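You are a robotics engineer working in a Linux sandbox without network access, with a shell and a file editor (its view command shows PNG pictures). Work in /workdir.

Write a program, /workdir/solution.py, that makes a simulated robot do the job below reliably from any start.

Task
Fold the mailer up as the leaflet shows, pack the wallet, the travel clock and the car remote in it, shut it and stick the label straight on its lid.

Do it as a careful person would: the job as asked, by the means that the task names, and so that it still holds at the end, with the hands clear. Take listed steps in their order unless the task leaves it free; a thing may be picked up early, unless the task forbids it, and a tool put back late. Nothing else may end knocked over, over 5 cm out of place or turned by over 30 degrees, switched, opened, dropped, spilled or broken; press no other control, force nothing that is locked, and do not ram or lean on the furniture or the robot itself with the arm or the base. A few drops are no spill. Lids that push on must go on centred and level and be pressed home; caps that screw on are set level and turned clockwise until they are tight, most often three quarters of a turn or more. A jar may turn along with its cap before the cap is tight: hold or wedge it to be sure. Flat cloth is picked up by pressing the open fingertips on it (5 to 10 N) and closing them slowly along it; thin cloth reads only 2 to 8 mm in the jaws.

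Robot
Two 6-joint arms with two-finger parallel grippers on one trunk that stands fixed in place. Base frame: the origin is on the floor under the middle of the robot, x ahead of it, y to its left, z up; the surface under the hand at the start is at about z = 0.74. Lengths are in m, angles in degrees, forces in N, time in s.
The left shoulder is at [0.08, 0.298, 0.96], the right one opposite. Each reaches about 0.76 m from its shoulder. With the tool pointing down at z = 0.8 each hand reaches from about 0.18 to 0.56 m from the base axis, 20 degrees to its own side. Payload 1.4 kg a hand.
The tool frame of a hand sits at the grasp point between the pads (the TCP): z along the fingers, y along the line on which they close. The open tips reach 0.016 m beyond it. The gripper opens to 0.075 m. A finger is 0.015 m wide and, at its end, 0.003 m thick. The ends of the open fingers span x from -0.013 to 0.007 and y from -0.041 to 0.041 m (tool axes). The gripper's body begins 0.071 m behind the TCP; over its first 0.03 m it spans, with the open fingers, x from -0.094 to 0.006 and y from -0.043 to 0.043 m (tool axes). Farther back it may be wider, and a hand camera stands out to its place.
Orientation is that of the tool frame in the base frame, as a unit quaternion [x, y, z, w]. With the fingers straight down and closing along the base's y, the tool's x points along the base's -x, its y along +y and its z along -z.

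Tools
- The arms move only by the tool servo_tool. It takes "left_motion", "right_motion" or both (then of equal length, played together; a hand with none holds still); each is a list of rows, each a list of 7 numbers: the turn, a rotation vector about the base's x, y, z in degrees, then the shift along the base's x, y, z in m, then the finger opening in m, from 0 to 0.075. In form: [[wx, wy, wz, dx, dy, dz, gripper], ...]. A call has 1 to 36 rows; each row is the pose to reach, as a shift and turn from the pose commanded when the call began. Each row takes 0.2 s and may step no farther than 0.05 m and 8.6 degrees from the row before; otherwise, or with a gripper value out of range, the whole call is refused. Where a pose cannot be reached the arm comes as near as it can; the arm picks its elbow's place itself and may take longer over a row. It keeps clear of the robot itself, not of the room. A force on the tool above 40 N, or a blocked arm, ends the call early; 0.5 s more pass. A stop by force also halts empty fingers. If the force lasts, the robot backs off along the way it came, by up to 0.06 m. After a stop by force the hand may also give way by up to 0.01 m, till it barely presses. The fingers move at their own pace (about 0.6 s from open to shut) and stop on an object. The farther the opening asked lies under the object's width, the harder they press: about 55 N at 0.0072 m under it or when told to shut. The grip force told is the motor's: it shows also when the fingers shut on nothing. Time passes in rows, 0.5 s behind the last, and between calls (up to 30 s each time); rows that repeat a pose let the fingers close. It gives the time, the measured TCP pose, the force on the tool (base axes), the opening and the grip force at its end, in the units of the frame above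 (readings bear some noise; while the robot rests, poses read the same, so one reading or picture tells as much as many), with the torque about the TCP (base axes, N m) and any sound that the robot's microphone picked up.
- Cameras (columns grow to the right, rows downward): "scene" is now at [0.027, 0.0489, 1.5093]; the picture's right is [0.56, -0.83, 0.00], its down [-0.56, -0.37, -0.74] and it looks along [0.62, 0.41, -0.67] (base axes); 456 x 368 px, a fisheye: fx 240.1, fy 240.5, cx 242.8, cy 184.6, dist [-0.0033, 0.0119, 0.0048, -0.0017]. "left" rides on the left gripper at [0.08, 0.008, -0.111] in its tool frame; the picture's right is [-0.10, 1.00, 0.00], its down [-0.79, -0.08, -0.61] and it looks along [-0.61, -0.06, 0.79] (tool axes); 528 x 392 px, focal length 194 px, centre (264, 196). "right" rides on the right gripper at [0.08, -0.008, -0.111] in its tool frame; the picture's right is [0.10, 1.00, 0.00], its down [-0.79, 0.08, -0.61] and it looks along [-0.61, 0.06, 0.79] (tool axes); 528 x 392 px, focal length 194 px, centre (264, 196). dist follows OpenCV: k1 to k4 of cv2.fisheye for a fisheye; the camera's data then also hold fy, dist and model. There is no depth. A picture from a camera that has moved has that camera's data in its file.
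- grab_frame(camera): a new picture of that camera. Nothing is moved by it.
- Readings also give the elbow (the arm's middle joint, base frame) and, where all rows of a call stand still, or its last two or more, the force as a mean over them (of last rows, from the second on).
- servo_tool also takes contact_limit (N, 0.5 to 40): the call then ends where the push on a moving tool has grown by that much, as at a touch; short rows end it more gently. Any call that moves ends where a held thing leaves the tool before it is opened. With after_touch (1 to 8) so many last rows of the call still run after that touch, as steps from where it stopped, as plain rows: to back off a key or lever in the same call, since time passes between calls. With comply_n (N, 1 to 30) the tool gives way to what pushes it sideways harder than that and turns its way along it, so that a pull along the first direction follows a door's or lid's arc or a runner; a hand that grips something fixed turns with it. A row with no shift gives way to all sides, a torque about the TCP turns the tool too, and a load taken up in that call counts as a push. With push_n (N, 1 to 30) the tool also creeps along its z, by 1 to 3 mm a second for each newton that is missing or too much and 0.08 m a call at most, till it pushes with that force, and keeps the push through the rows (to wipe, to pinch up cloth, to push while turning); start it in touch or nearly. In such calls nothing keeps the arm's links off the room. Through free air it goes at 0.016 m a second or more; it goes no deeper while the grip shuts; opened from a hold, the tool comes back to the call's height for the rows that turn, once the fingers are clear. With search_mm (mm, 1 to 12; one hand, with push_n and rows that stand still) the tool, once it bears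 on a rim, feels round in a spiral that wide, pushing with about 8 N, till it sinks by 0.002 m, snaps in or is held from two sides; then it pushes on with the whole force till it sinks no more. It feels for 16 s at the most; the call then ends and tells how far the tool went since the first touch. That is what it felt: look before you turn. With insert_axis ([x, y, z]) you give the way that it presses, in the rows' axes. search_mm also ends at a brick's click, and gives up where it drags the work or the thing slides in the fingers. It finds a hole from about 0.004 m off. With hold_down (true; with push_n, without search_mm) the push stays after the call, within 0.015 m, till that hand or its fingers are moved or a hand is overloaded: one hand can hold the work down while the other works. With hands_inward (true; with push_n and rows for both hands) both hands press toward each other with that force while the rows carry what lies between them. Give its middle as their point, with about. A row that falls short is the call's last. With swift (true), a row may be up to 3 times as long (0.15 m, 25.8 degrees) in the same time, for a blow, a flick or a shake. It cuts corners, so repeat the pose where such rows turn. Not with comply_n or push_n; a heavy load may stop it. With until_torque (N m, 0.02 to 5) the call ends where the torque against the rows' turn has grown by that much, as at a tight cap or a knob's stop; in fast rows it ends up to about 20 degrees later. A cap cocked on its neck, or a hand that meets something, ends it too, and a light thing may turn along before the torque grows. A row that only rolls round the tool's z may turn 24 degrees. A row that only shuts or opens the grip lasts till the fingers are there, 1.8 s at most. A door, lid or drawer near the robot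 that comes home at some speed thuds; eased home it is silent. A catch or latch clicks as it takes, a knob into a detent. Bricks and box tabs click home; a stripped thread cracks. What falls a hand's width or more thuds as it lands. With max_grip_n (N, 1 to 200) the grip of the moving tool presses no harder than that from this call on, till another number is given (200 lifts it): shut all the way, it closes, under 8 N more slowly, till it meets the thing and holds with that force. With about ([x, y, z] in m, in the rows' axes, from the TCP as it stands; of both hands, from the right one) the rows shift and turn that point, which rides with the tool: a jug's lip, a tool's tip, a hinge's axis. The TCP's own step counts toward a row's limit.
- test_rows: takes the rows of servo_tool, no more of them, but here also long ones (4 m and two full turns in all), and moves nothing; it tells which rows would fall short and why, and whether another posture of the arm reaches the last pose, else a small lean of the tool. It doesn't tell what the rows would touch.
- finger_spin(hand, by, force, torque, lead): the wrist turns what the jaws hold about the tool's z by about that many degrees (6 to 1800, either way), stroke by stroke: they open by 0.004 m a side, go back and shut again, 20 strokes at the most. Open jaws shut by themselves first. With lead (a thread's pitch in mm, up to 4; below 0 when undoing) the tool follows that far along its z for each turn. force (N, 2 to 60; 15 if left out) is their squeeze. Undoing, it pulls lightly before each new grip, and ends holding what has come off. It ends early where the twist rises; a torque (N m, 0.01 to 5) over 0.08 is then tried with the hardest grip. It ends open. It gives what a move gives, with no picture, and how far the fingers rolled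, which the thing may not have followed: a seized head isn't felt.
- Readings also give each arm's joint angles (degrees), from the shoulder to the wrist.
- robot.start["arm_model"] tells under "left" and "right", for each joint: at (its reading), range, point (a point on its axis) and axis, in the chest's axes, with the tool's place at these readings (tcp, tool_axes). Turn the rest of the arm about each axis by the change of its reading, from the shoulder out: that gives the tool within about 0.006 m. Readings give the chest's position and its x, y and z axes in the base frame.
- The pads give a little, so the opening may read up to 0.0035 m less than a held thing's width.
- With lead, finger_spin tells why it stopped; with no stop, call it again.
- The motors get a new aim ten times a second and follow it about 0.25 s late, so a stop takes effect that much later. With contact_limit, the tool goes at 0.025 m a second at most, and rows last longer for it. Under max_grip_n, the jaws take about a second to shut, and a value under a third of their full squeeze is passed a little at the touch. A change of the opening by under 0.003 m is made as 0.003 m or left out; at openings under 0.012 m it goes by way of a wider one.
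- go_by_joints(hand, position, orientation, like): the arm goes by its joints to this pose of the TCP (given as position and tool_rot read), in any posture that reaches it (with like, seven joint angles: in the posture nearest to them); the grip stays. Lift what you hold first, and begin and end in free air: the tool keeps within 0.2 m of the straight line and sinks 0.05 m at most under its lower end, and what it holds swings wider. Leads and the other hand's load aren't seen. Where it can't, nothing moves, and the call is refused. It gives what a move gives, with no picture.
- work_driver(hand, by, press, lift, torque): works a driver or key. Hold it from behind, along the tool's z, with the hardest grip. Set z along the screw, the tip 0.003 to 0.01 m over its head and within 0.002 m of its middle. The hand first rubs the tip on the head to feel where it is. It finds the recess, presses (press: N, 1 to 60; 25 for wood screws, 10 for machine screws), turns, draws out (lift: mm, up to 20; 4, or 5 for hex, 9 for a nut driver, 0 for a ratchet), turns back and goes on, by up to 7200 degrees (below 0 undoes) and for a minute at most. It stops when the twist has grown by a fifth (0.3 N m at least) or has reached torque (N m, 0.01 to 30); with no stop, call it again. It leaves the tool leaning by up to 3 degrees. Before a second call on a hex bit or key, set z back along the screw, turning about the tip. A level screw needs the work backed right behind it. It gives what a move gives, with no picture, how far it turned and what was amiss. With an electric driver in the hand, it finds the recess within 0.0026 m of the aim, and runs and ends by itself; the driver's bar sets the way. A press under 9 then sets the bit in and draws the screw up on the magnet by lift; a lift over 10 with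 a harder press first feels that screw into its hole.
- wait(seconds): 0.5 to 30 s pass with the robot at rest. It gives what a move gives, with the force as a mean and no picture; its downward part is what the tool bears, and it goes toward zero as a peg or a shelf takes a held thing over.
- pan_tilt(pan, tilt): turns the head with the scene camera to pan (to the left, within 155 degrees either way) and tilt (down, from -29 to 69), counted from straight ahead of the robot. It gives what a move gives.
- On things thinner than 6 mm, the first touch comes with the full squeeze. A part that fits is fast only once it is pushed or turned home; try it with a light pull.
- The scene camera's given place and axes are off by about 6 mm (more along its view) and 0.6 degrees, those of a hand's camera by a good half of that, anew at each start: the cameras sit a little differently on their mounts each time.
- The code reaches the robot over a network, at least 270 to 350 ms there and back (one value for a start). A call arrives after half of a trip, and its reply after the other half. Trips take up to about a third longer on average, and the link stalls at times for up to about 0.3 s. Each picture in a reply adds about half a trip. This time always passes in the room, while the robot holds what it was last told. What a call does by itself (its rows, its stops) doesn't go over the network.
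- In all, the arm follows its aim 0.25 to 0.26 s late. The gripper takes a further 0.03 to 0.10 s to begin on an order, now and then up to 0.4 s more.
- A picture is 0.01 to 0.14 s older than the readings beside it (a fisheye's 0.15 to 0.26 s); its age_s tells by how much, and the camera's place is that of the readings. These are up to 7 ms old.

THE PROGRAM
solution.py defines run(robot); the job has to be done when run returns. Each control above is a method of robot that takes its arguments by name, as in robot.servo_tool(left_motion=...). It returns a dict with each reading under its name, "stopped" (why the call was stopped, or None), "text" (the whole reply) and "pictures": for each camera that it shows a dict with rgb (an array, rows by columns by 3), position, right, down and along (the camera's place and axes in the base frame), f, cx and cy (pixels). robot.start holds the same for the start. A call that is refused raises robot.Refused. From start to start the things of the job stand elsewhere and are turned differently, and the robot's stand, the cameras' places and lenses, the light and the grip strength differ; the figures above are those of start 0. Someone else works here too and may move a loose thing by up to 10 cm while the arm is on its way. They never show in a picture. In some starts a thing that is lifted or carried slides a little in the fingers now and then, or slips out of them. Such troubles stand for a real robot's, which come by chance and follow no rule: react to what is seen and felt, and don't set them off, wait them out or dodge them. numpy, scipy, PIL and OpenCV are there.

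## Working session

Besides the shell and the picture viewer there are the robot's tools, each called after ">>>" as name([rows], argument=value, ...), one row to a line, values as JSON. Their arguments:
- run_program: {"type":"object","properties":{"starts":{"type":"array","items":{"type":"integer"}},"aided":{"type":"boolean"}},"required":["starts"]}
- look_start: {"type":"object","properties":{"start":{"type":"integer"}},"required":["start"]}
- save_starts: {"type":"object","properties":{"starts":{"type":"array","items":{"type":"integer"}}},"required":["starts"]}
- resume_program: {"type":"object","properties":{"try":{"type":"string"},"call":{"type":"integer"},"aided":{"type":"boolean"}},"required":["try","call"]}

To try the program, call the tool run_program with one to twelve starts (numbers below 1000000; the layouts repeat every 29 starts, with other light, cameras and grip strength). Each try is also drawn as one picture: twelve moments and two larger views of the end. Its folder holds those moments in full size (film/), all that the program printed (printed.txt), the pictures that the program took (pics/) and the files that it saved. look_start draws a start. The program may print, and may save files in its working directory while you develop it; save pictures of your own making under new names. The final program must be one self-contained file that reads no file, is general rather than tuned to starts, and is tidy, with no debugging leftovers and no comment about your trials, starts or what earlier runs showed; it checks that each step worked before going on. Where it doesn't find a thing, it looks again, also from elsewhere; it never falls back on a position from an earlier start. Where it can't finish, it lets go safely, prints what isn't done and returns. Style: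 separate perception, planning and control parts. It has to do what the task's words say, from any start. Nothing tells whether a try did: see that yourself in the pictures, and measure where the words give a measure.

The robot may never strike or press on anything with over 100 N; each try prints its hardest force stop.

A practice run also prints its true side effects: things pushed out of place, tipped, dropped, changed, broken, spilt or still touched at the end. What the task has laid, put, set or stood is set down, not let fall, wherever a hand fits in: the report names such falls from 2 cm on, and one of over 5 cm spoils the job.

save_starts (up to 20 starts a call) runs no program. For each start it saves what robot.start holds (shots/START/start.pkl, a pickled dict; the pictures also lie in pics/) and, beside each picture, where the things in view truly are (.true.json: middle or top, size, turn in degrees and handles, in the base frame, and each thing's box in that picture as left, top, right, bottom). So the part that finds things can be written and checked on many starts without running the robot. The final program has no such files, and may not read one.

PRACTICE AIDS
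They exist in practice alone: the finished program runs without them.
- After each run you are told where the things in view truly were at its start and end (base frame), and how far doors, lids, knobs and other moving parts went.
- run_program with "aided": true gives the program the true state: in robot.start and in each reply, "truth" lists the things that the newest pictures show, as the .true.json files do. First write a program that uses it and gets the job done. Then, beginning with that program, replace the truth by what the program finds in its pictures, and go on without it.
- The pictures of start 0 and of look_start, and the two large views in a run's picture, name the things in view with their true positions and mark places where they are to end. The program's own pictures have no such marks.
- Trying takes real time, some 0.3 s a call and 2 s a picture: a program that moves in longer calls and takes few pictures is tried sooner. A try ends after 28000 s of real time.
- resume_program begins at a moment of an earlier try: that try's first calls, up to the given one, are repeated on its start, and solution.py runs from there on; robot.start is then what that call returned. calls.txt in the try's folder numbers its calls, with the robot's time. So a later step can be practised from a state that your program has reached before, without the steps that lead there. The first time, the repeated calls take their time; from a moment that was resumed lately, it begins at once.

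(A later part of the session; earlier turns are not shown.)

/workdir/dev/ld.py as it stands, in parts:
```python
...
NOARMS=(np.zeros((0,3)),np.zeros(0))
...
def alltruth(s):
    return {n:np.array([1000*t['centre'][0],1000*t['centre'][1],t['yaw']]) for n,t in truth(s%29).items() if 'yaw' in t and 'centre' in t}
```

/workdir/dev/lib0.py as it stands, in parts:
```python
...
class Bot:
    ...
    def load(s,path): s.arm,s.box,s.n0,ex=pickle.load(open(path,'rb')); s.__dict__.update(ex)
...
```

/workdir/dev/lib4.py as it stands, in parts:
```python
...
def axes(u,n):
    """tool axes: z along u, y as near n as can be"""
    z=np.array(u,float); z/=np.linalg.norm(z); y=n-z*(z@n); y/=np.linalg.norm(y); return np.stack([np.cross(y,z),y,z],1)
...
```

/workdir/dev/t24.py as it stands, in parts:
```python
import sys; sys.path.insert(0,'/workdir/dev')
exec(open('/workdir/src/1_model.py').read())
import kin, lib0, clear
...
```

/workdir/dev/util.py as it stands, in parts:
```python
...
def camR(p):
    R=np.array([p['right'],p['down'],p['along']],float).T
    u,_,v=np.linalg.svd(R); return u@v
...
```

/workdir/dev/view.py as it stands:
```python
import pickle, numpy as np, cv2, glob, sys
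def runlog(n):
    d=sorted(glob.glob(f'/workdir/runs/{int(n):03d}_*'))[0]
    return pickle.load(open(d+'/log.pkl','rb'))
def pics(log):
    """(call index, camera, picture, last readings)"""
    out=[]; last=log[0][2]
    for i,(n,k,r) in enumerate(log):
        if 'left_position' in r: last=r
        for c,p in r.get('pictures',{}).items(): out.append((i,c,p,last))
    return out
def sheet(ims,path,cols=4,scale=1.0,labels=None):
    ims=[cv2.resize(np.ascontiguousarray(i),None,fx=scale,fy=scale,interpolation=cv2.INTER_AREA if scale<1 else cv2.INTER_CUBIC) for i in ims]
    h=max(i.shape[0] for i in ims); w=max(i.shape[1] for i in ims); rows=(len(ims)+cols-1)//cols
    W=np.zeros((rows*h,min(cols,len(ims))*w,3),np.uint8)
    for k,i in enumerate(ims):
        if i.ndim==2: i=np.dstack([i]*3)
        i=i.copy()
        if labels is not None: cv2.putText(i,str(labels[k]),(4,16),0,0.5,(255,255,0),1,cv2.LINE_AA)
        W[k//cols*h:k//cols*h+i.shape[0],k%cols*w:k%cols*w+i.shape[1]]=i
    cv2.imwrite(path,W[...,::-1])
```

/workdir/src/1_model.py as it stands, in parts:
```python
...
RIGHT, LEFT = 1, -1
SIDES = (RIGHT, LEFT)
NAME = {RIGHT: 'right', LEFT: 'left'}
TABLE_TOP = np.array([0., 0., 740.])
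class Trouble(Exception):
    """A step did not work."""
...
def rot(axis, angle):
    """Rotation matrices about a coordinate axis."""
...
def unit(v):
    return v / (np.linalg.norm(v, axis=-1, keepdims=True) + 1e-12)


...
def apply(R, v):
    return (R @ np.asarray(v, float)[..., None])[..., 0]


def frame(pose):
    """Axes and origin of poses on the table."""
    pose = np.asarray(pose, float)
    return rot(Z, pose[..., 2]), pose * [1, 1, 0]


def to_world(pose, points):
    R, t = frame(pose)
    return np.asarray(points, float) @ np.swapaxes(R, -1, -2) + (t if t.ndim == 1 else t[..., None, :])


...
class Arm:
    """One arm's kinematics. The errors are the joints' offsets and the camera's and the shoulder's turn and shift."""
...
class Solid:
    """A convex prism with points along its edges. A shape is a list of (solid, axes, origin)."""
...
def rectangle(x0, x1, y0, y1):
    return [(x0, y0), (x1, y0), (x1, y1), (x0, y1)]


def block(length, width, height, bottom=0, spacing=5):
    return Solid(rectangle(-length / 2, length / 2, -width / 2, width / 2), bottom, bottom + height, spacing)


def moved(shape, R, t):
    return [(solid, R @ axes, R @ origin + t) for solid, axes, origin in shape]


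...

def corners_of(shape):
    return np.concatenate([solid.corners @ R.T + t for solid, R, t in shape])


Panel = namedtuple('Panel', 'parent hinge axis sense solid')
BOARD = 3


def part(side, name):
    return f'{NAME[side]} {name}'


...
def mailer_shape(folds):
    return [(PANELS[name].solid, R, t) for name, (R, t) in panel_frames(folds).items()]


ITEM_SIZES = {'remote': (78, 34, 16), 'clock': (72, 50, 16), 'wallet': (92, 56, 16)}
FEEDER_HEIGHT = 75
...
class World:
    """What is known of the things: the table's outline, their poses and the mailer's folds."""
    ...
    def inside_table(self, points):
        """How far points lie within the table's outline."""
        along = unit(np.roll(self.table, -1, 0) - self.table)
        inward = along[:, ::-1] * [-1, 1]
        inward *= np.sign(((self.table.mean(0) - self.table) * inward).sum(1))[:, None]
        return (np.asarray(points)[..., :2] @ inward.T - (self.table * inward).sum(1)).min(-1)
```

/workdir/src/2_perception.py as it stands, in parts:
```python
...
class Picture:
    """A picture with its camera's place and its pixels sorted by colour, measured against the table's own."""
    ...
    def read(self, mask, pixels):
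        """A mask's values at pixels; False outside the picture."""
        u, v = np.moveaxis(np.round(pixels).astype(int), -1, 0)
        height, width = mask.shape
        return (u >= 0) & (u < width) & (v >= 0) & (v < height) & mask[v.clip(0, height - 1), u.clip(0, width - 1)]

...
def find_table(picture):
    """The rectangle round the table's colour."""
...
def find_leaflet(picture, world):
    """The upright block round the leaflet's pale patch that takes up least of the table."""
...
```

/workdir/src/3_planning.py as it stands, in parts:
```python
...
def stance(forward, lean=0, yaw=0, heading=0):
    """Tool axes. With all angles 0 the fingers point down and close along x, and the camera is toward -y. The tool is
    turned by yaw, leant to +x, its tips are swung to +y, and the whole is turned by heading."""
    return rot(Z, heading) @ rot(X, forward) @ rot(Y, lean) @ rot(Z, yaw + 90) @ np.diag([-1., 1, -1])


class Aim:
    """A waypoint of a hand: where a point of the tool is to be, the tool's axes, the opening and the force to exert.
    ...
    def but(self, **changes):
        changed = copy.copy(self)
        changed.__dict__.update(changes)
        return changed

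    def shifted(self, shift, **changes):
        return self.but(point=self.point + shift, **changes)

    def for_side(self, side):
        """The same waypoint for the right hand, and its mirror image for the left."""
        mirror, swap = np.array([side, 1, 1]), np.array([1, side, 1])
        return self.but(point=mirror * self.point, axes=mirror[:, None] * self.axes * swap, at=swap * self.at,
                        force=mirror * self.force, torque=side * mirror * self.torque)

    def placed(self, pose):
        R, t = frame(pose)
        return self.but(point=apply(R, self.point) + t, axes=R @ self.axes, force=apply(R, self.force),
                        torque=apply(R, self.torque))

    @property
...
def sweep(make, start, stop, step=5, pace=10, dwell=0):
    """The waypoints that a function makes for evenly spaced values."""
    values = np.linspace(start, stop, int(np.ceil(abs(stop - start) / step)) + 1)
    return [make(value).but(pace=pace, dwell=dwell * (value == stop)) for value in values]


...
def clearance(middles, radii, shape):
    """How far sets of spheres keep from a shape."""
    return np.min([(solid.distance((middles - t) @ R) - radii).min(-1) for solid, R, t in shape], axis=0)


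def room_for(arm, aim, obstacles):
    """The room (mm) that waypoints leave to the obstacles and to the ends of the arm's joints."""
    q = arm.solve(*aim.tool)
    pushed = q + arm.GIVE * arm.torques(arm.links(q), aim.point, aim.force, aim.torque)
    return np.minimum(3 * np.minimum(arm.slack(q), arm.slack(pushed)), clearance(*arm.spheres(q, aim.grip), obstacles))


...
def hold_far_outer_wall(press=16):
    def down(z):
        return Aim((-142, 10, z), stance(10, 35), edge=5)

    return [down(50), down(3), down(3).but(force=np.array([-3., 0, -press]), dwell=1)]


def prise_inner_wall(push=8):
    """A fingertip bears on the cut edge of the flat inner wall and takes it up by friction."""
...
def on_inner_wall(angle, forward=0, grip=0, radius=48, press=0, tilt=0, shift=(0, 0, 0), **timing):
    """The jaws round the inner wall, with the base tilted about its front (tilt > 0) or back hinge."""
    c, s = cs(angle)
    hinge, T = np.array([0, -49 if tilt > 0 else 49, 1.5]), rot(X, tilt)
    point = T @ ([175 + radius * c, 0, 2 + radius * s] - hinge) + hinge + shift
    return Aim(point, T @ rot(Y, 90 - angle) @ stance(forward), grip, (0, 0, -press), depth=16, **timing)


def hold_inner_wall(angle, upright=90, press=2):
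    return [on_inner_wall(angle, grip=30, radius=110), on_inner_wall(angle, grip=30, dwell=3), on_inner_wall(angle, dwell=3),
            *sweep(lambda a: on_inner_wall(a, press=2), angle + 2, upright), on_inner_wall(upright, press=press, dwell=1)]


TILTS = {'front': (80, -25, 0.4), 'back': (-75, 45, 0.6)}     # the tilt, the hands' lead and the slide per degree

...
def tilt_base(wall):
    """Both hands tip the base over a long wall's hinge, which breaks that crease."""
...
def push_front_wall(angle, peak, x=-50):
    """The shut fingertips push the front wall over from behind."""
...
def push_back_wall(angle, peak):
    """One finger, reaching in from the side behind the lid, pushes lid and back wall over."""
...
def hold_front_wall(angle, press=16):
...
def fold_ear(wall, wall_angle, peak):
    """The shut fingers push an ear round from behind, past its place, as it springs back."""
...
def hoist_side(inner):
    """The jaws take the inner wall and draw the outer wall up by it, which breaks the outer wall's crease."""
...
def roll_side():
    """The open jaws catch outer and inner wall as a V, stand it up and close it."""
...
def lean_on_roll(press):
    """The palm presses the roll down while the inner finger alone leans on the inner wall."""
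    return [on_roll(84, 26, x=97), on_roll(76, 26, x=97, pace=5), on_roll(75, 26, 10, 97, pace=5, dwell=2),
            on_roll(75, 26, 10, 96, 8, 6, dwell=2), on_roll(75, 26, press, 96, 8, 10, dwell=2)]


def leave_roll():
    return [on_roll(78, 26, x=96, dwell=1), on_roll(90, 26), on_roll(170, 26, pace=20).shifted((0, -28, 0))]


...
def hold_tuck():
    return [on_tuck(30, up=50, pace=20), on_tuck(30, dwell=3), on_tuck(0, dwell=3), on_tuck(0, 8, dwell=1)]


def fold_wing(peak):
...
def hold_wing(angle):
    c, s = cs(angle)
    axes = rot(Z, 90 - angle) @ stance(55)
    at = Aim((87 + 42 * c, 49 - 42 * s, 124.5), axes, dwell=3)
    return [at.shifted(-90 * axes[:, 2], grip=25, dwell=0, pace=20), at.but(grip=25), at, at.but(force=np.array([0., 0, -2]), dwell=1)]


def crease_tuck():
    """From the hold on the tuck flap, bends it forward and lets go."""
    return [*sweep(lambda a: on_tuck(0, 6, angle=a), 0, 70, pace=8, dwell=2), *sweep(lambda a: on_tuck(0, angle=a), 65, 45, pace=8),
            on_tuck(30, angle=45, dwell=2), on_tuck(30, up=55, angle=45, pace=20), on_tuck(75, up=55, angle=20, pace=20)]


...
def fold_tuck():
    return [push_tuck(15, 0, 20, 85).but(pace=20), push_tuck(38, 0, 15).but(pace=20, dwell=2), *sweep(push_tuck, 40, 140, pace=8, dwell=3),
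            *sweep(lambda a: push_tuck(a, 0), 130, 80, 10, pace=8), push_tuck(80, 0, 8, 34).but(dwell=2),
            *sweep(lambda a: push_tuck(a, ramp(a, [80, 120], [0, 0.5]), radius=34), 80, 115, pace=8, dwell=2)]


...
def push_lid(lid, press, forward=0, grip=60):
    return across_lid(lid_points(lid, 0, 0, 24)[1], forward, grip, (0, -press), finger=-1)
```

View /workdir/v/a.png

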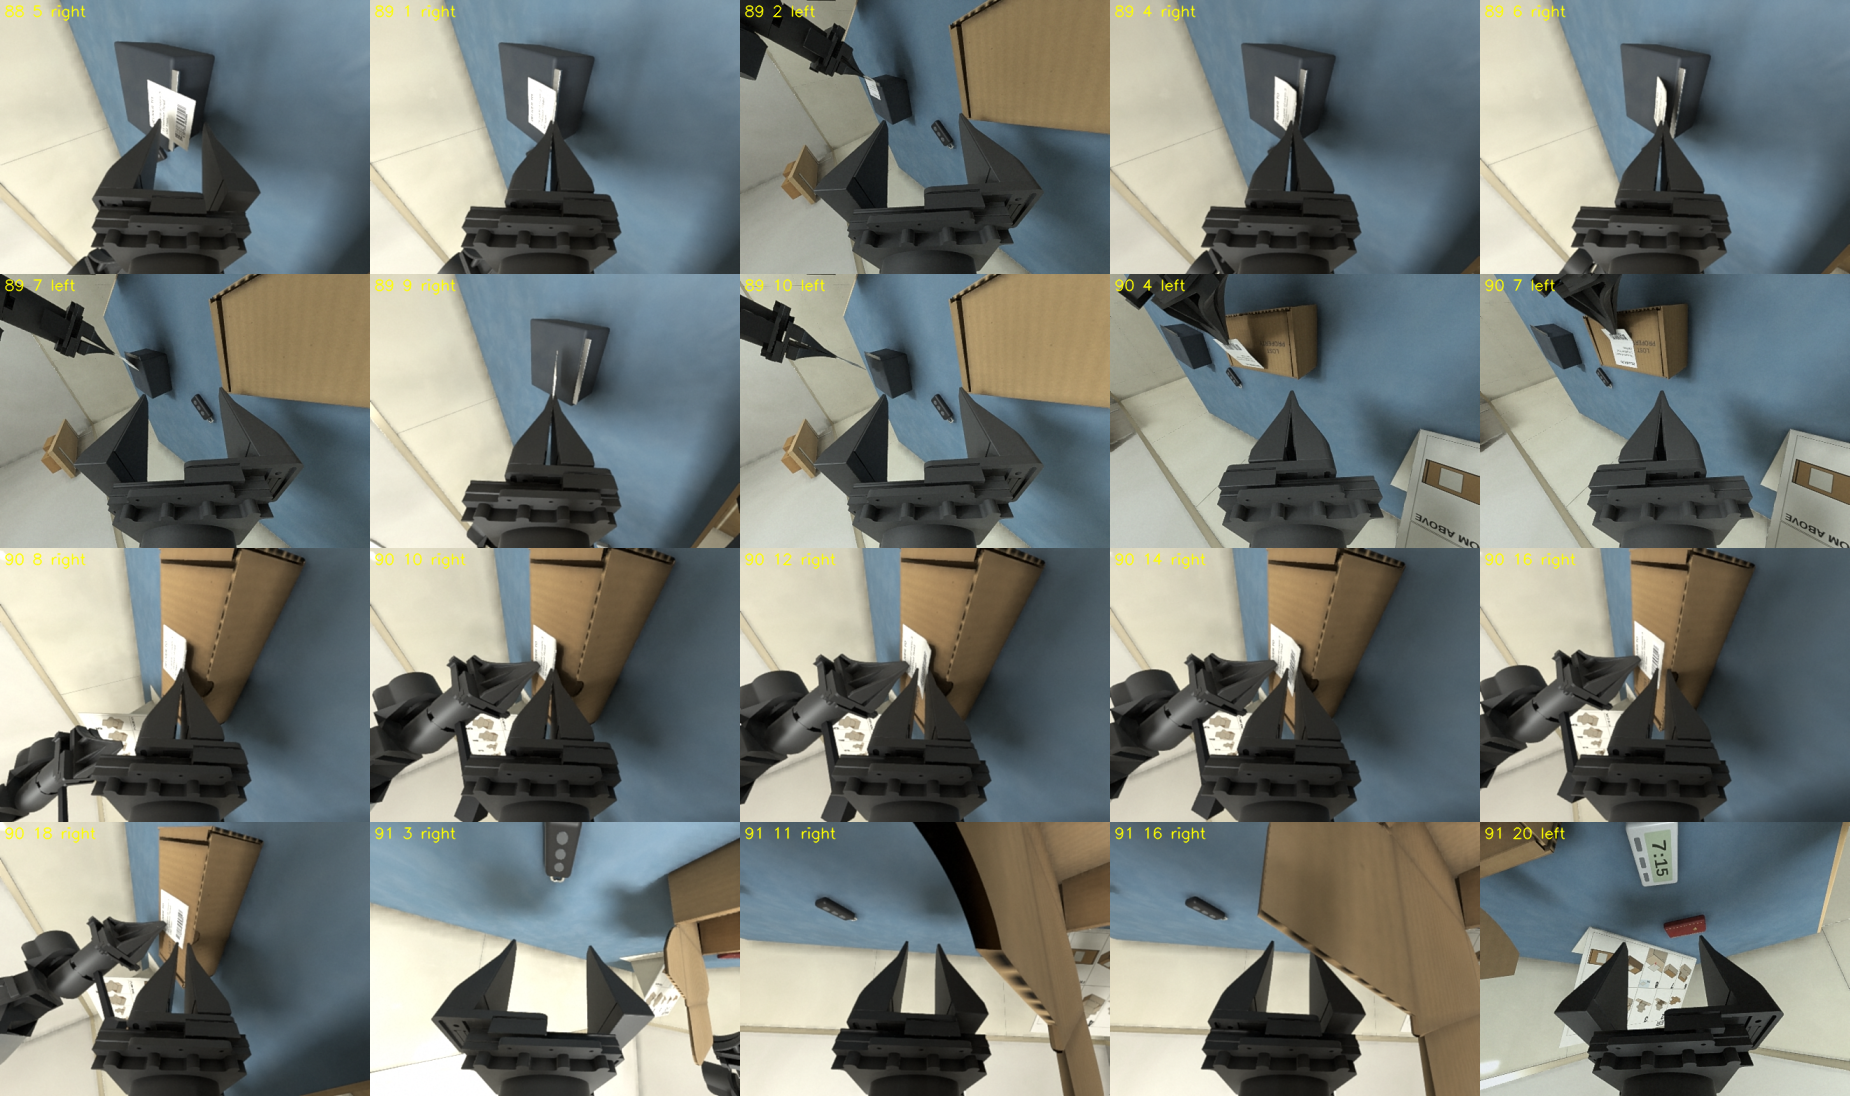

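```bash
cd /workdir; python - <<'EOF'
import re
p='src/1_model.py'; s=open(p).read()
s=s.replace("ITEM_SIZES = {'remote': (78, 34, 16), 'clock': (72, 50, 16), 'wallet': (92, 56, 16)}","ITEM_SIZES = {'remote': (34, 78, 16), 'clock': (50, 72, 16), 'wallet': (56, 92, 16)}")
s=s.replace('''def block(length, width, height, bottom=0, spacing=5):
    return Solid(rectangle(-length / 2, length / 2, -width / 2, width / 2), bottom, bottom + height, spacing)''','''def block(width, length, height, bottom=0, spacing=5):
    return Solid(rectangle(-width / 2, width / 2, -length / 2, length / 2), bottom, bottom + height, spacing)''')
s=s.replace('''def corners_of(shape):
    return np.concatenate([solid.corners @ R.T + t for solid, R, t in shape])
''','''def corners_of(shape):
    return np.concatenate([solid.corners @ R.T + t for solid, R, t in shape])


def edge_points(shape, every):
    return np.concatenate([solid.points[::every] @ R.T + t for solid, R, t in shape])
''')
open(p,'w').write(s)
p='src/3_planning.py'; s=open(p).read()
s=s.replace('''    def placed(self, pose):
        R, t = frame(pose)
        return self.but(point=apply(R, self.point) + t, axes=R @ self.axes, force=apply(R, self.force),
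                        torque=apply(R, self.torque))
''','''    def moved(self, R, t):
        return self.but(point=apply(R, self.point) + t, axes=R @ self.axes, force=apply(R, self.force),
                        torque=apply(R, self.torque))

    def placed(self, pose):
        return self.moved(*frame(pose))

    def drawn_back(self, distance, **changes):
        return self.shifted(-distance * self.axes[..., 2], **changes)
''')
s=s.replace("return [at.shifted(-90 * axes[:, 2], grip=25, dwell=0, pace=20),","return [at.drawn_back(90, grip=25, dwell=0, pace=20),")
s+='''

def lower_lid():
    return sweep(clasp_lid, 5, 70, pace=8, dwell=2)


def press_lid_home(press=12):
    return [push_lid(70, 4, 20, 38), push_lid(70, 4, 10, 48), push_lid(70, 4), *sweep(lambda a: push_lid(a, 6), 75, 90, pace=5),
            push_lid(90, press).but(dwell=3), push_lid(90, 0), push_lid(90, 0).shifted((0, 0, 50))]


def watch_points():
    """Places beside the mailer from which a hand's camera sees it whole, the best first."""
    return [Aim((x, y, z), stance(forward, lean), 75, pace=30, dwell=2)
            for x, y, z, forward, lean in ((200, 20, 170, 5, 45), (200, -10, 170, 18, 42), (200, -40, 180, 30, 40), (200, 40, 210, 0, 30))]


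# ---- The items and the label -----------------------------------------------------------------------------------------

# Where each item lies in the box, and the leads of the fingers with which it can be put there.
PACKING = {'remote': (np.eye(3), np.array([38, 3, 7.]), (40,)),
           'clock': (np.eye(3), np.array([-28, 3, 7.]), (40,)),
           'wallet': (rot(X, 13) @ rot(Z, -90), np.array([0, 9, 31.]), (20, 10, 28, 0))}


def grasp(name, forward):
    """The jaws across an item, in its frame."""
    return Aim((0, 0.3 * forward, 5.5), stance(forward), min(ITEM_SIZES[name][0] + 24, 75))


def take_up(hold):
    return [hold.drawn_back(70, dwell=2), hold.but(dwell=1), hold.but(grip=0, dwell=3), hold.shifted((0, 0, 35), grip=0)]


def put_down(hold, width):
    return [hold.shifted((0, 0, 35), grip=0), hold.but(grip=0, pace=7, dwell=2), hold.but(grip=width + 12, dwell=3),
            hold.drawn_back(70, grip=width + 12, pace=15)]


def put_in_box(name, forward):
    R, t, _ = PACKING[name]
    hold, loose = grasp(name, forward).moved(R, t).but(grip=0), ITEM_SIZES[name][0] + 5
    over = hold.shifted((0, -8, 86 - t[2]), pace=15)
    return [over.shifted((0, -70, 25)), over.but(dwell=1), hold.but(pace=8, dwell=2), hold.but(grip=loose, dwell=3),
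            over.but(grip=loose, pace=10), over.shifted((0, -70, 25), grip=loose, pace=20)]


def rake(axes, start, end):
    """A fingertip on top of an item draws it over the table."""
    top = Aim((*start[:2], 16), axes)
    pull = 2 * unit(np.r_[end[:2] - start[:2], 0])
    there = top.shifted(np.r_[end[:2] - start[:2], 0])
    return [top.shifted((0, 0, 35)), top, top.but(force=np.array([0, 0, -5.]), dwell=1), there.but(force=pull - [0, 0, 5], dwell=1),
            there, there.shifted((0, 0, 40))]


def peel_label():
    """In the label's frame: the jaws shut on its free end and lift it off the feeder."""
    def at(y, up, grip=0, **timing):
        return Aim((0, y, FEEDER_HEIGHT + up), stance(42, 0, 90), grip, **timing)

    return [at(-45, 60, 44, dwell=2), at(-25, 3, 44), at(-24, 1, 44, dwell=1), at(-24, 4, 24, dwell=2), at(-24, 6, 12, dwell=2),
            at(-24, 7, dwell=3), at(-20, 25, pace=3), at(-20, 40, pace=3), at(-24, 80, pace=5)]


LABEL_SPOT = 15
LID_TOP = 74


def over_lid(y, z, grip=0, **how):
    return Aim((LABEL_SPOT, y, z), stance(58, 0, 90), grip, **how)


def lay_label():
    return [over_lid(-15, 160), over_lid(-15, 120, dwell=2), over_lid(-15, 106, pace=3), over_lid(-20, 96, pace=3),
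            over_lid(-24, 86, pace=3), over_lid(-25, 80, pace=3, dwell=1)]


def leave_label():
    return [over_lid(-25, 80, 8, finger=1, dwell=3), over_lid(-47, 79, 8, finger=1, pace=3), over_lid(-75, 110, 8, finger=1)]


def dab(x, y, press):
    at = Aim((x, y, LID_TOP), stance(0, 35))
    return [at.shifted((0, 0, 25), pace=15), at, at.but(force=np.array([0., 0, -press]), dwell=2)]


# ---- Where the work is done ------------------------------------------------------------------------------------------

Stage = namedtuple('Stage', 'usual folds rests waypoints')


def work_stages():
    """Each stage's usual pose, the mailer's folds, the points that the table has to bear and the hands' waypoints."""
    def by(sides, *manoeuvres):
        return [(side, aim.for_side(side)) for side in sides for aims in manoeuvres for aim in aims[:-1:3] + aims[-1:]]

    def both(name, angle):
        return {part(side, name): angle for side in SIDES}

    base, hold = rectangle(-98, 98, -49, 49), hold_inner_wall(47)
    raised = both('inner', 47)
    upright = {**raised, 'front': 80, 'back': 80}
    boxed = {'front': 90, 'back': 90, **both('outer', 90), **both('top', 90), **both('inner', 90),
             **both('front ear', 90), **both('back ear', 90)}
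    stages = {'prise': Stage((410, 35, -90), {}, rectangle(-256, 256, -47, 47), by(SIDES, hold_far_outer_wall(), prise_inner_wall(), hold)),
              'front': Stage((400, 35, -90), raised, rectangle(-95, 95, -105, 49), by(SIDES, hold, tilt_base('front'))),
              'back': Stage((350, 35, -90), raised, rectangle(-95, 95, 10, 120), by(SIDES, hold, tilt_base('back'))),
              'walls': Stage((430, 35, -90), {**raised, 'front': 30, 'back': 25}, base,
                             by([LEFT], hold_inner_wall(47, 72, 12)) + by([RIGHT], push_front_wall(35, 145), push_back_wall(30, 145))
                             + by(SIDES, hold))}
    for side in SIDES:
        stages[NAME[side]] = Stage((410, 35, -90), upright, base, by([-side], hold_front_wall(80)) + by(
            [side], fold_ear('back', 80, 150), fold_ear('front', 90, 145), push_back_wall(60, 105), hoist_side(47), roll_side(),
            lean_on_roll(24), leave_roll()))
    packing = [(side, aim) for name, side in zip(PACKING, (RIGHT, LEFT, LEFT)) for aim in put_in_box(name, PACKING[name][2][0])]
    stages['pack'] = Stage((410, 35, -90), boxed, base, packing + by(SIDES, hold_front_wall(90)))
    stages['shut'] = Stage((410, 35, -90), boxed, base, by(SIDES, hold_tuck(), fold_wing(160)) + by([LEFT], hold_wing(83), dab(0, 22, 8))
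                           + by([RIGHT], crease_tuck(), fold_tuck(), lower_lid(), press_lid_home(), lay_label(), leave_label()))
    return stages


def plan_workplaces(world, arms):
    """The mailer's pose for each stage: with room for both arms, and near its usual one and the one before."""
    grid = np.array(list(itertools.product(range(330, 500, 15), range(-65, 260, 20), range(-130, -49, 8))), float)
    furniture, places, last = world.furniture(), {}, world.poses['mailer']
    for name, stage in work_stages().items():
        rests = np.c_[stage.rests, np.zeros(4)]
        poses = grid[world.inside_table(to_world(grid, rests)).min(1) > 8]
        room = clearance(to_world(poses, edge_points(mailer_shape(stage.folds), 6)), 0, furniture).clip(max=24)
        for side, aim in stage.waypoints:
            poses, room = poses[room > -15], room[room > -15]
            room = np.minimum(room, room_for(arms[side], aim.placed(poses), furniture))
        if not (room > 0).any():
            raise Trouble('there is no room to work on the table')
        cost = cdist(poses * [1, 1, 4], np.array([stage.usual, last]) * [1, 1, 4]) @ [0.03, 0.015 * bool(places)]
        places[name] = last = poses[np.argmax(room - cost)]
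        print(name, last, room[np.argmax(room - cost)].round(), room.max().round(), end='; ')
    return places
'''
open(p,'w').write(s)
EOF
cat > dev/u5.py <<'EOF'
from ld import *
def world_of(s):
    w=World(); st=load(s); shot=st['pictures']['scene']; p=Picture(shot,camR(shot),1000*np.array(shot['position'])-TABLE_TOP,NOARMS)
    T=alltruth(s); w.table=find_table(p); w.leaflet=find_leaflet(p,w)
    w.poses['mailer']=T['mailer']
    w.poses['label']=w.poses['feeder']=T.get('label',np.array([520,-330,-90.]))
    for n,tn in (('wallet','wallet'),('clock','travel clock'),('remote','car remote')): w.poses[n]=T.get(tn,np.array([620,450,0.]))-[0,0,90]
    return w
if __name__=='__main__':
  for s in map(int,sys.argv[1:]):
    w=world_of(s); t=time.time(); print(s,w.table.min(0).round(),w.table.max(0).round(),w.poses['label'],end=' ')
    try: plan_workplaces(w,{k:Arm(k) for k in SIDES})
    except Trouble as e: print(e)
    print(round(time.time()-t))
EOF
cd dev; python u5.py 11 20 0
```

```text
11 [ 180. -728.] [872. 692.] [ 376. -354. -106.] prise [405.  35. -82.] 24.0 24.0; front [405.  15. -90.] 12.0 12.0; back [345.  35. -90.] 20.0 20.0; walls [405.  35. -98.] 19.0 19.0; right [405.  55. -90.] 24.0 24.0; left [405.  35. -90.] 24.0 24.0; pack [420.  35. -90.] 24.0 24.0; shut [420.  35. -90.] 24.0 24.0; 21
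20 [ 263. -647.] [998. 950.] [ 564. -142. -106.] prise [345. 115. -90.] 24.0 24.0; there is no room to work on the table
1
0 [ 183. -605.] [867. 668.] [ 441. -235.  -90.] prise [330. 135. -90.] 18.0 18.0; there is no room to work on the table
2
```

```bash
cd /workdir/dev; cat > u6.py <<'EOF'
from ld import *
arms={k:Arm(k) for k in SIDES}; S=work_stages()
xs=np.arange(330,500,15); ys=np.arange(35,240,30); yaws=np.arange(-130,-49,8)
G=np.array(list(itertools.product(xs,ys,yaws)),float)
for n in sys.argv[1:]:
    room=np.full(len(G),30.)
    for side,a in S[n].waypoints: room=np.minimum(room,room_for(arms[side],a.placed(G),TRUNK))
    R=room.reshape(len(xs),len(ys),-1); print(n,'cols x',xs)
    for j,y in enumerate(ys): print(y,' '.join('%3d/%4d'%(R[i,j].max(),yaws[R[i,j].argmax()]) if R[i,j].max()>-9 else '    .   ' for i in range(len(xs))))
EOF
python u6.py front back walls right left shut
```

```text
front cols x [330 345 360 375 390 405 420 435 450 465 480 495]
35     .        .        .     -4/ -90  10/ -90   6/ -90     .        .        .        .        .        .   
65     .        .        .     -4/ -90  10/ -90  -1/ -98     .        .        .        .        .        .   
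95     .        .        .     -4/ -90  -1/ -90   3/ -98     .        .        .        .        .        .   
125     .        .        .     -4/ -90     .      0/ -98     .        .        .        .        .        .   
155     .        .        .        .        .        .        .        .        .        .        .        .   
185     .        .        .        .        .        .        .        .        .        .        .        .   
215     .        .        .        .        .        .        .        .        .        .        .        .   
back cols x [330 345 360 375 390 405 420 435 450 465 480 495]
35   5/ -90  20/ -90   7/ -90  -8/ -90     .        .        .        .        .        .        .        .   
65   5/ -90  12/ -90   0/ -98     .        .        .        .        .        .        .        .        .   
95   5/ -90   1/ -90   4/ -98     .        .        .        .        .        .        .        .        .   
125   3/ -90  -2/ -98   7/ -98     .        .        .        .        .        .        .        .        .   
155     .     -2/ -98   0/ -98     .        .        .        .        .        .        .        .        .   
185     .     -2/ -98     .        .        .        .        .        .        .        .        .        .   
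215     .        .        .        .        .        .        .        .        .        .        .        .   
walls cols x [330 345 360 375 390 405 420 435 450 465 480 495]
35     .     -1/-106   8/ -98  22/ -98  30/ -98  30/ -98  30/ -98  30/ -98  15/ -98  -6/ -98     .        .   
65     .     -1/-106   8/ -98  22/ -98  30/ -98  30/ -98  25/ -98  12/ -98  -4/ -98     .        .        .   
95     .     -1/-106   8/ -98  22/ -98  30/ -90  30/ -90   7/ -98  -8/ -98     .        .        .        .   
125     .     -4/ -98   8/ -98  19/ -98  30/ -90     .        .        .        .        .        .        .   
155     .     -8/ -90   2/ -90     .        .        .        .        .        .        .        .        .   
185     .        .        .        .        .        .        .        .        .        .        .        .   
215     .        .        .        .        .        .        .        .        .        .        .        .   
right cols x [330 345 360 375 390 405 420 435 450 465 480 495]
35  22/ -74  30/ -74  26/ -82  30/ -82  30/ -90  30/ -98  30/ -98  30/-106  30/-106  30/-114  30/-114  30/-114
65  22/ -74  30/ -74  30/ -74  30/ -82  30/ -90  30/ -98  30/ -98  30/-106  30/-106  30/-114  30/-114  30/-114
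95  22/ -74  30/ -74  30/ -74  30/ -82  30/ -90  30/ -98  30/ -98  30/-106  30/-106  30/-106  30/-106  30/-106
125  22/ -74  30/ -74  30/ -74  30/ -82  30/ -90  30/ -98  30/ -98  30/-106  30/-106  30/-106  30/-106  30/-106
155  22/ -74  30/ -74  26/ -82  30/ -82  30/ -90  30/ -98  30/ -98  30/ -98  30/ -98  30/ -98  19/-106  19/-106
185  22/ -74  11/ -82  26/ -82  30/ -82  30/ -90  30/ -90  30/ -98  30/ -98  30/ -98   1/-106     .        .   
215  -3/ -82  11/ -82  26/ -82  19/ -90  30/ -90  13/ -90   9/ -98  11/ -98     .        .        .        .   
left cols x [330 345 360 375 390 405 420 435 450 465 480 495]
35   1/-106  11/ -98  26/ -98  23/ -98  30/ -90  30/ -90  30/ -90  30/ -90  30/ -90  30/ -82  30/ -82  30/ -82
65  -3/ -98  11/ -98   9/ -98  19/ -90  30/ -90  30/ -90  30/ -90  30/ -82  30/ -82  30/ -82  30/ -82  30/ -82
95  -3/ -98  -4/ -98   4/ -90  19/ -90  19/ -90  30/ -82  30/ -82  30/ -82  30/ -82  30/ -82  30/ -82  30/ -74
125     .        .      4/ -90   2/ -90  15/ -82  30/ -82  30/ -82  30/ -74  30/ -74  30/ -74  30/ -74  30/ -74
155     .        .        .      0/ -82  14/ -82  13/ -74  28/ -74  30/ -74  30/ -74  30/ -74  30/ -74   7/ -74
185     .        .        .     -5/ -82  -1/ -74  13/ -74  27/ -74  26/ -74  25/ -74  23/ -74     .        .   
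215     .        .        .        .     -1/ -74   5/ -74   4/ -74   3/ -74     .        .        .        .   
shut cols x [330 345 360 375 390 405 420 435 450 465 480 495]
35     .     -6/ -82   2/ -74   9/ -82  12/ -98  17/ -90  28/ -90     .        .        .        .        .   
65     .     -6/ -82   2/ -82   9/ -82  11/ -90  17/ -90     .        .        .        .        .        .   
95     .     -6/ -82   2/ -82   5/ -90  11/ -90     .        .        .        .        .        .        .   
125     .     -6/ -82   0/ -90   5/ -90     .        .        .        .        .        .        .        .   
155     .        .     -4/ -90     .        .        .        .        .        .        .        .        .   
185     .        .        .        .        .        .        .        .        .        .        .        .   
215     .        .        .        .        .        .        .        .        .        .        .        .   
```

```bash
cd /workdir/dev; cat > u7.py <<'EOF'
from ld import *
arms={k:Arm(k) for k in SIDES}
xs=np.arange(315,480,15); ys=np.arange(5,220,30); yaws=np.arange(-114,-65,8)
G=np.array(list(itertools.product(xs,ys,yaws)),float)
def rm(peak,lead,slide,ang=90):
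    room=np.full(len(G),30.)
    for t in np.linspace(0,peak,4):
        for side in SIDES: room=np.minimum(room,room_for(arms[side],on_inner_wall(ang,lead,press=5*(t!=0),tilt=t,shift=(0,slide*t,0)).for_side(side).placed(G),TRUNK))
    return room.reshape(len(xs),len(ys),-1).max(2)
def show(V,R):
    R=np.array(R)
    for j,y in enumerate(ys): print('%3d'%y,' '.join('%3d/%-9s'%(R[:,i,j].max(),','.join(map(str,V[R[:,i,j].argmax()]))) if R[:,i,j].max()>-9 else '    .        ' for i in range(len(xs))))
print(xs)
for peak,leads in ((80,(-35,-30,-25,-20,-15,-10)),(70,(-35,-30,-25,-20,-15,-10)),(-75,(35,40,45,50,55,60)),(-65,(30,35,40,45,50,55))):
    V=list(itertools.product(leads,(0,0.4,0.8,1.2))); print('peak',peak); show(V,[rm(peak,*v) for v in V])
EOF
python u7.py
```

```text
[315 330 345 360 375 390 405 420 435 450 465]
peak 80
  5   2/-20,1.2    15/-20,1.2    27/-20,1.2    30/-25,1.2    30/-25,1.2    30/-20,0.8    30/-20,0.8    30/-15,1.2    30/-15,0.8    30/-10,1.2    30/-10,0.8  
 35  -1/-20,1.2    13/-35,1.2    26/-30,1.2    30/-25,1.2    30/-25,1.2    30/-20,1.2    30/-20,0.8    30/-15,0.8    30/-15,0.8    30/-10,1.2    30/-10,1.2  
 65  -1/-35,1.2    13/-35,1.2    26/-30,1.2    26/-25,1.2    30/-20,1.2    30/-20,1.2    30/-15,1.2    30/-15,0.8    30/-10,1.2    30/-10,1.2    25/-10,0.8  
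 95  -1/-35,1.2    11/-30,1.2    18/-30,1.2    21/-20,1.2    30/-25,1.2    30/-20,1.2    30/-20,0.8    30/-15,0.8    30/-15,0.8    30/-10,1.2    30/-10,1.2  
125  -1/-35,1.2    11/-30,1.2     9/-25,1.2    21/-20,1.2    30/-25,1.2    30/-20,1.2    30/-20,0.8    30/-15,0.8    30/-15,0.8    30/-10,1.2    24/-10,0.8  
155  -3/-35,1.2     6/-30,1.2    11/-25,1.2    21/-20,1.2    30/-20,1.2    30/-20,1.2    30/-15,0.8    30/-15,0.8    30/-10,1.2    25/-10,0.8       .        
185  -3/-30,1.2     7/-25,1.2     7/-20,1.2    21/-20,1.2    30/-20,1.2    30/-20,1.2    30/-15,1.2    30/-10,1.2    30/-10,1.2    24/-10,0.8       .        
215  -1/-20,1.2     7/-20,1.2     8/-15,1.2    21/-20,1.2    30/-15,1.2    29/-20,1.2    30/-15,1.2    30/-10,1.2    30/-10,1.2       .             .        
peak 70
  5   2/-35,1.2    17/-35,1.2    29/-30,1.2    30/-25,1.2    30/-25,1.2    30/-20,0.8    30/-20,0.8    30/-15,0.4    30/-15,0      30/-10,0      30/-10,0    
 35   2/-35,1.2    17/-35,1.2    29/-30,1.2    30/-25,1.2    30/-25,1.2    30/-20,0.8    30/-20,0.8    30/-15,0.4    30/-15,0.4    30/-10,0.4    30/-10,0    
 65   2/-35,1.2    17/-35,1.2    26/-30,1.2    30/-25,1.2    30/-20,1.2    30/-20,0.8    30/-15,0.8    30/-15,0.8    30/-10,0.4    30/-10,0.4    25/-10,0    
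 95   2/-35,1.2    14/-30,1.2    26/-25,1.2    30/-20,1.2    30/-25,1.2    30/-20,1.2    30/-20,0.8    30/-15,0.8    30/-15,0.4    30/-10,0.4    30/-10,0    
125   2/-35,1.2    14/-30,1.2    26/-25,1.2    30/-20,1.2    30/-25,1.2    30/-20,1.2    30/-20,0.8    30/-15,0.8    30/-15,0.4    30/-10,0.4    24/-10,0    
155   0/-30,1.2    11/-25,1.2    22/-20,1.2    27/-20,1.2    30/-20,1.2    30/-20,1.2    30/-15,0.8    30/-15,0.8    30/-10,0.4    25/-10,0.4       .        
185   0/-30,1.2    11/-25,1.2    23/-20,1.2    25/-15,1.2    30/-20,1.2    30/-15,1.2    30/-15,1.2    30/-10,0.8    30/-10,0.8    24/-10,0.4       .        
215  -2/-10,1.2     9/-20,1.2    24/-15,1.2    23/-10,1.2    30/-15,1.2    30/-10,1.2    30/-15,1.2    30/-10,0.8    30/-10,0.8       .             .        
peak -75
  5   3/60,0       12/60,0       25/60,0       30/50,1.2     30/50,1.2     30/55,1.2     30/55,1.2     30/60,1.2     30/60,1.2     27/60,1.2      9/60,1.2   
 35  -3/60,0        7/40,1.2     20/45,1.2     30/50,1.2     30/50,1.2     30/55,1.2     30/55,1.2     30/60,1.2     30/60,1.2     18/60,1.2     -5/60,1.2   
 65  -3/35,1.2      7/40,1.2     20/45,1.2     30/50,1.2     30/55,1.2     30/55,1.2     30/60,1.2     30/60,1.2     28/60,1.2     11/60,1.2        .        
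 95  -3/35,1.2      7/40,1.2     18/45,1.2     28/50,1.2     30/60,0.4     30/55,1.2     30/55,1.2     30/60,1.2     30/60,1.2     16/60,1.2     -8/60,1.2   
125  -5/60,0        5/45,1.2     17/50,1.2     18/60,0       30/60,0.4     30/55,1.2     30/55,1.2     30/60,1.2     30/60,1.2     15/60,1.2        .        
155  -5/60,0        5/45,1.2     17/50,1.2     18/60,0.4     30/60,0.8     30/55,1.2     30/60,1.2     30/60,1.2     14/60,1.2        .             .        
185  -5/60,0        4/55,0.8     13/55,1.2     18/60,0.4     30/60,0.8     30/60,1.2     30/60,1.2     30/60,1.2     12/60,1.2        .             .        
215  -3/60,0.8      5/55,1.2     13/60,1.2     18/60,0.8     28/60,1.2     27/60,0.8     30/60,1.2     28/60,1.2      8/60,1.2        .             .        
peak -65
  5   1/30,0.8     16/30,1.2     26/35,1.2     30/40,1.2     30/40,1.2     30/45,1.2     30/45,1.2     30/50,1.2     30/50,1.2     30/55,1.2     30/55,1.2   
 35   1/30,0.8     16/30,1.2     26/35,1.2     30/40,1.2     30/45,0.8     30/45,1.2     30/50,0.8     30/50,1.2     30/50,1.2     30/55,1.2     29/55,1.2   
 65   1/30,0.8     14/30,1.2     23/35,1.2     30/40,1.2     30/45,1.2     30/45,1.2     30/50,1.2     30/50,1.2     30/55,1.2     30/55,1.2     24/55,1.2   
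 95   1/30,1.2     11/35,1.2     22/40,1.2     30/45,1.2     30/45,1.2     30/45,1.2     30/50,0.8     30/50,1.2     30/55,0.8     30/55,1.2     28/55,1.2   
125   1/30,1.2     11/35,1.2     22/40,1.2     30/45,1.2     30/50,1.2     30/45,1.2     30/50,0.8     30/50,1.2     30/55,0.8     30/55,1.2     23/55,1.2   
155  -3/35,1.2      7/40,1.2     20/45,1.2     29/50,1.2     30/50,1.2     30/45,1.2     30/50,1.2     30/55,0.8     30/55,1.2     24/55,1.2     -8/55,1.2   
185  -3/35,1.2      7/40,1.2     20/45,1.2     30/50,1.2     30/55,1.2     30/50,1.2     30/50,1.2     30/55,0.8     30/55,1.2     23/55,1.2        .        
215  -7/55,0.4      5/55,0.4     19/55,0.8     30/55,1.2     26/55,0.8     30/55,1.2     30/50,1.2     30/55,1.2     30/55,1.2      3/55,1.2        .        
```

```bash
cd /workdir; python - <<'EOF'
p='src/3_planning.py'; s=open(p).read()
s=s.replace("TILTS = {'front': (80, -25, 0.4), 'back': (-75, 45, 0.6)} ","TILTS = {'front': (80, -18, 1.0), 'back': (-75, 55, 1.2)} ")
a=s.index("              'front': Stage("); b=s.index("    for side in SIDES:\n        stages[NAME")
s=s[:a]+'''              'tilt': Stage((410, 35, -90), raised, rectangle(-95, 95, -66, 120), by(SIDES, hold, tilt_base('front'), tilt_base('back'))),
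              'walls': Stage((410, 35, -90), {**raised, 'front': 30, 'back': 25}, base,
                             by([RIGHT], hold_inner_wall(47, 72, 12)) + by([LEFT], push_front_wall(35, 145), push_back_wall(30, 145))
                             + by(SIDES, hold))}
'''+s[b:]
s=s.replace("aims[:-1:3] + aims[-1:]","aims[:-1:4] + aims[-1:]")
s=s.replace("range(330, 500, 15), range(-65, 260, 20), range(-130, -49, 8)","range(335, 480, 15), range(-5, 240, 20), range(-114, -65, 8)")
s=s.replace("poses, room = poses[room > -15], room[room > -15]","poses, room = poses[room > 0], room[room > 0]")
open(p,'w').write(s)
EOF
cd dev; (python u5.py 0 2 4 6 8 10 12 14 16 18 20 22 24 26 28 > /tmp/a.txt &  python u5.py 1 3 5 7 9 11 13 15 17 19 21 23 25 27 > /tmp/b.txt; wait); cat /tmp/a.txt /tmp/b.txt | sed 's/\.0//g; s/\. / /g; s/\.\]/]/g; s/  */ /g'
```

```text
0 [ 183 -605] [867 668] [ 441 -235 -90] prise [335 135 -90] 16 16; tilt [365 135 -98] 12 12; walls [395 155 -74] 24 24; right [380 115 -90] 24 24; left [395 75 -90] 24 24; pack [425 35 -90] 24 24; shut [425 15 -90] 24 24; 6
2 [ 186 -686] [888 733] [ 463 -438 -96] prise [410 35 -90] 24 24; tilt [410 35 -90] 24 24; walls [380 55 -74] 24 24; right [410 35 -90] 24 24; left [410 35 -90] 24 24; pack [425 35 -90] 24 24; shut [425 15 -90] 24 24; 8
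4 [ 276 -680] [968 732] [ 574 -280 -111] prise [410 35 -90] 24 24; tilt [410 35 -90] 24 24; walls [410 35 -90] 24 24; right [410 35 -90] 24 24; left [410 35 -90] 24 24; pack [425 35 -90] 24 24; shut [425 15 -90] 24 24; 7
6 [ 276 -680] [988 712] [ 580 -202 -108] prise [335 135 -90] 11 11; tilt [365 115 -98] 12 12; there is no room to work on the table
1
8 [ 275 -786] [989 722] [ 647 -343 -76] prise [410 35 -90] 24 24; tilt [410 35 -90] 24 24; walls [410 35 -90] 24 24; right [410 35 -90] 24 24; left [410 35 -90] 24 24; pack [425 35 -90] 24 24; shut [425 15 -90] 24 24; 7
10 [ 180 -840] [868 604] [ 423 -480 -55] prise [395 35 -90] 24 24; tilt [395 35 -90] 24 24; walls [380 -5 -74] 24 24; right [410 35 -90] 24 24; left [410 35 -90] 24 24; pack [425 35 -90] 24 24; shut [425 15 -90] 24 24; 8
12 [ 258 -631] [985 943] [ 522 -246 -95] prise [395 35 -98] 24 24; tilt [395 35 -98] 24 24; walls [395 135 -82] 24 24; right [410 55 -90] 24 24; left [410 35 -90] 24 24; pack [425 35 -90] 24 24; shut [425 15 -90] 24 24; 7
14 [ 192 -752] [868 580] [ 518 -360 -98] prise [395 35 -90] 24 24; tilt [395 35 -90] 24 24; walls [395 15 -74] 24 24; right [410 35 -90] 24 24; left [410 35 -90] 24 24; pack [425 35 -90] 24 24; shut [425 15 -90] 24 24; 8
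16 [ 328 -728] [1032 736] [ 551 -308 -91] prise [395 35 -90] 24 24; tilt [410 55 -90] 24 24; walls [410 55 -90] 24 24; right [410 35 -90] 24 24; left [410 35 -90] 24 24; pack [425 35 -90] 24 24; shut [425 15 -90] 24 24; 4
18 [ 178 -629] [829 910] [ 378 -280 -89] prise [365 115 -82] 24 24; tilt [380 115 -98] 19 19; walls [395 115 -82] 24 24; right [380 115 -90] 24 24; left [410 35 -90] 24 24; pack [425 35 -90] 24 24; shut [425 15 -90] 24 24; 8
20 [ 263 -647] [998 950] [ 564 -142 -106] prise [365 115 -98] 24 24; tilt [380 115 -98] 13 13; walls [365 115 -90] 6 6; right [380 55 -90] 24 24; left [410 35 -90] 24 24; pack [425 35 -90] 24 24; shut [395 35 -98] 12 12; 6
22 [ 209 -734] [938 694] [ 571 -322 -54] prise [365 115 -98] 24 24; tilt [365 115 -98] 12 12; there is no room to work on the table
2
24 [ 276 -653] [993 621] [ 609 -213 -125] prise [410 35 -90] 24 24; tilt [410 35 -90] 24 24; walls [410 35 -90] 24 24; right [410 35 -90] 24 24; left [410 35 -90] 24 24; pack [425 35 -90] 24 24; shut [425 15 -90] 24 24; 7
26 [ 278 -725] [1001 702] [ 520 -330 -90] prise [395 35 -90] 24 24; tilt [395 35 -90] 24 24; walls [395 35 -90] 24 24; right [410 35 -90] 24 24; left [410 35 -90] 24 24; pack [425 35 -90] 24 24; shut [425 15 -90] 24 24; 7
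28 [ 215 -805] [921 721] [ 542 -422 -120] prise [395 75 -98] 24 24; tilt [395 75 -98] 24 24; walls [380 115 -82] 24 24; right [410 35 -90] 24 24; left [410 35 -90] 24 24; pack [425 35 -90] 24 24; shut [410 35 -90] 21 21; 8
1 [ 186 -679] [880 486] [ 351 -435 -96] prise [380 35 -82] 24 24; tilt [380 15 -82] 24 24; walls [380 -5 -74] 24 24; right [410 35 -90] 24 24; left [410 35 -90] 24 24; pack [425 35 -90] 24 24; shut [425 15 -90] 24 24; 7
3 [ 186 -670] [864 549] [ 325 -467 -105] there is no room to work on the table
1
5 [ 215 -788] [944 575] [ 393 -440 -80] prise [410 35 -90] 24 24; tilt [410 35 -90] 24 24; walls [395 15 -82] 24 24; right [410 35 -90] 24 24; left [410 35 -90] 24 24; pack [425 35 -90] 24 24; shut [425 15 -90] 24 24; 8
7 [ 173 -681] [858 803] [ 514 -169 -53] prise [335 95 -90] 24 24; tilt [380 115 -98] 13 13; walls [365 195 -74] 12 12; right [395 55 -98] 24 24; left [395 55 -90] 24 24; pack [425 35 -90] 24 24; shut [410 -5 -98] 24 24; 7
9 [ 324 -688] [1028 764] [ 698 -304 -85] prise [410 35 -90] 24 24; tilt [410 35 -90] 24 24; walls [410 35 -90] 24 24; right [410 35 -90] 24 24; left [410 35 -90] 24 24; pack [425 35 -90] 24 24; shut [425 15 -90] 24 24; 5
11 [ 180 -728] [872 692] [ 376 -354 -106] prise [410 35 -82] 24 24; tilt [380 35 -90] 20 20; walls [395 35 -82] 24 24; right [410 55 -90] 24 24; left [410 35 -90] 24 24; pack [425 35 -90] 24 24; shut [425 15 -90] 24 24; 8
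13 [ 311 -694] [1027 648] [ 496 -341 -71] prise [395 55 -90] 24 24; tilt [395 55 -90] 24 24; walls [395 55 -90] 24 24; right [410 35 -90] 24 24; left [410 35 -90] 24 24; pack [425 35 -90] 24 24; shut [425 15 -90] 24 24; 4
15 [ 171 -736] [877 828] [ 510 -266 -85] prise [380 15 -98] 24 24; tilt [380 15 -98] 24 24; walls [380 15 -98] 15 15; right [395 35 -90] 24 24; left [410 35 -90] 24 24; pack [425 35 -90] 24 24; shut [425 15 -90] 24 24; 8
17 [ 205 -603] [921 681] [ 537 -186 -105] prise [365 55 -90] 24 24; tilt [380 55 -90] 18 18; walls [380 35 -90] 12 12; right [395 35 -90] 24 24; left [410 35 -90] 24 24; pack [425 35 -90] 24 24; shut [425 15 -90] 24 24; 7
19 [ 228 -676] [936 660] [ 394 -334 -87] prise [410 75 -90] 24 24; tilt [410 75 -98] 24 24; walls [410 75 -90] 24 24; right [410 75 -90] 24 24; left [410 35 -90] 24 24; pack [425 35 -90] 24 24; shut [425 15 -90] 24 24; 9
21 [ 221 -741] [936 689] [ 574 -328 -94] prise [410 35 -98] 24 24; tilt [395 35 -98] 24 24; walls [395 75 -90] 24 24; right [410 35 -90] 24 24; left [410 35 -90] 24 24; pack [425 35 -90] 24 24; shut [410 -5 -98] 24 24; 9
23 [ 162 -644] [890 773] [ 469 -274 -67] there is no room to work on the table
1
25 [ 264 -753] [990 681] [ 455 -386 -92] prise [410 35 -90] 24 24; tilt [410 35 -90] 24 24; walls [410 35 -90] 24 24; right [410 35 -90] 24 24; left [410 35 -90] 24 24; pack [425 35 -90] 24 24; shut [425 15 -90] 24 24; 7
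27 [ 268 -672] [964 880] [ 583 -244 -101] prise [410 35 -90] 24 24; tilt [410 35 -90] 24 24; walls [410 -5 -90] 24 24; right [410 35 -90] 24 24; left [410 35 -90] 24 24; pack [425 35 -90] 24 24; shut [425 15 -90] 24 24; 7
```

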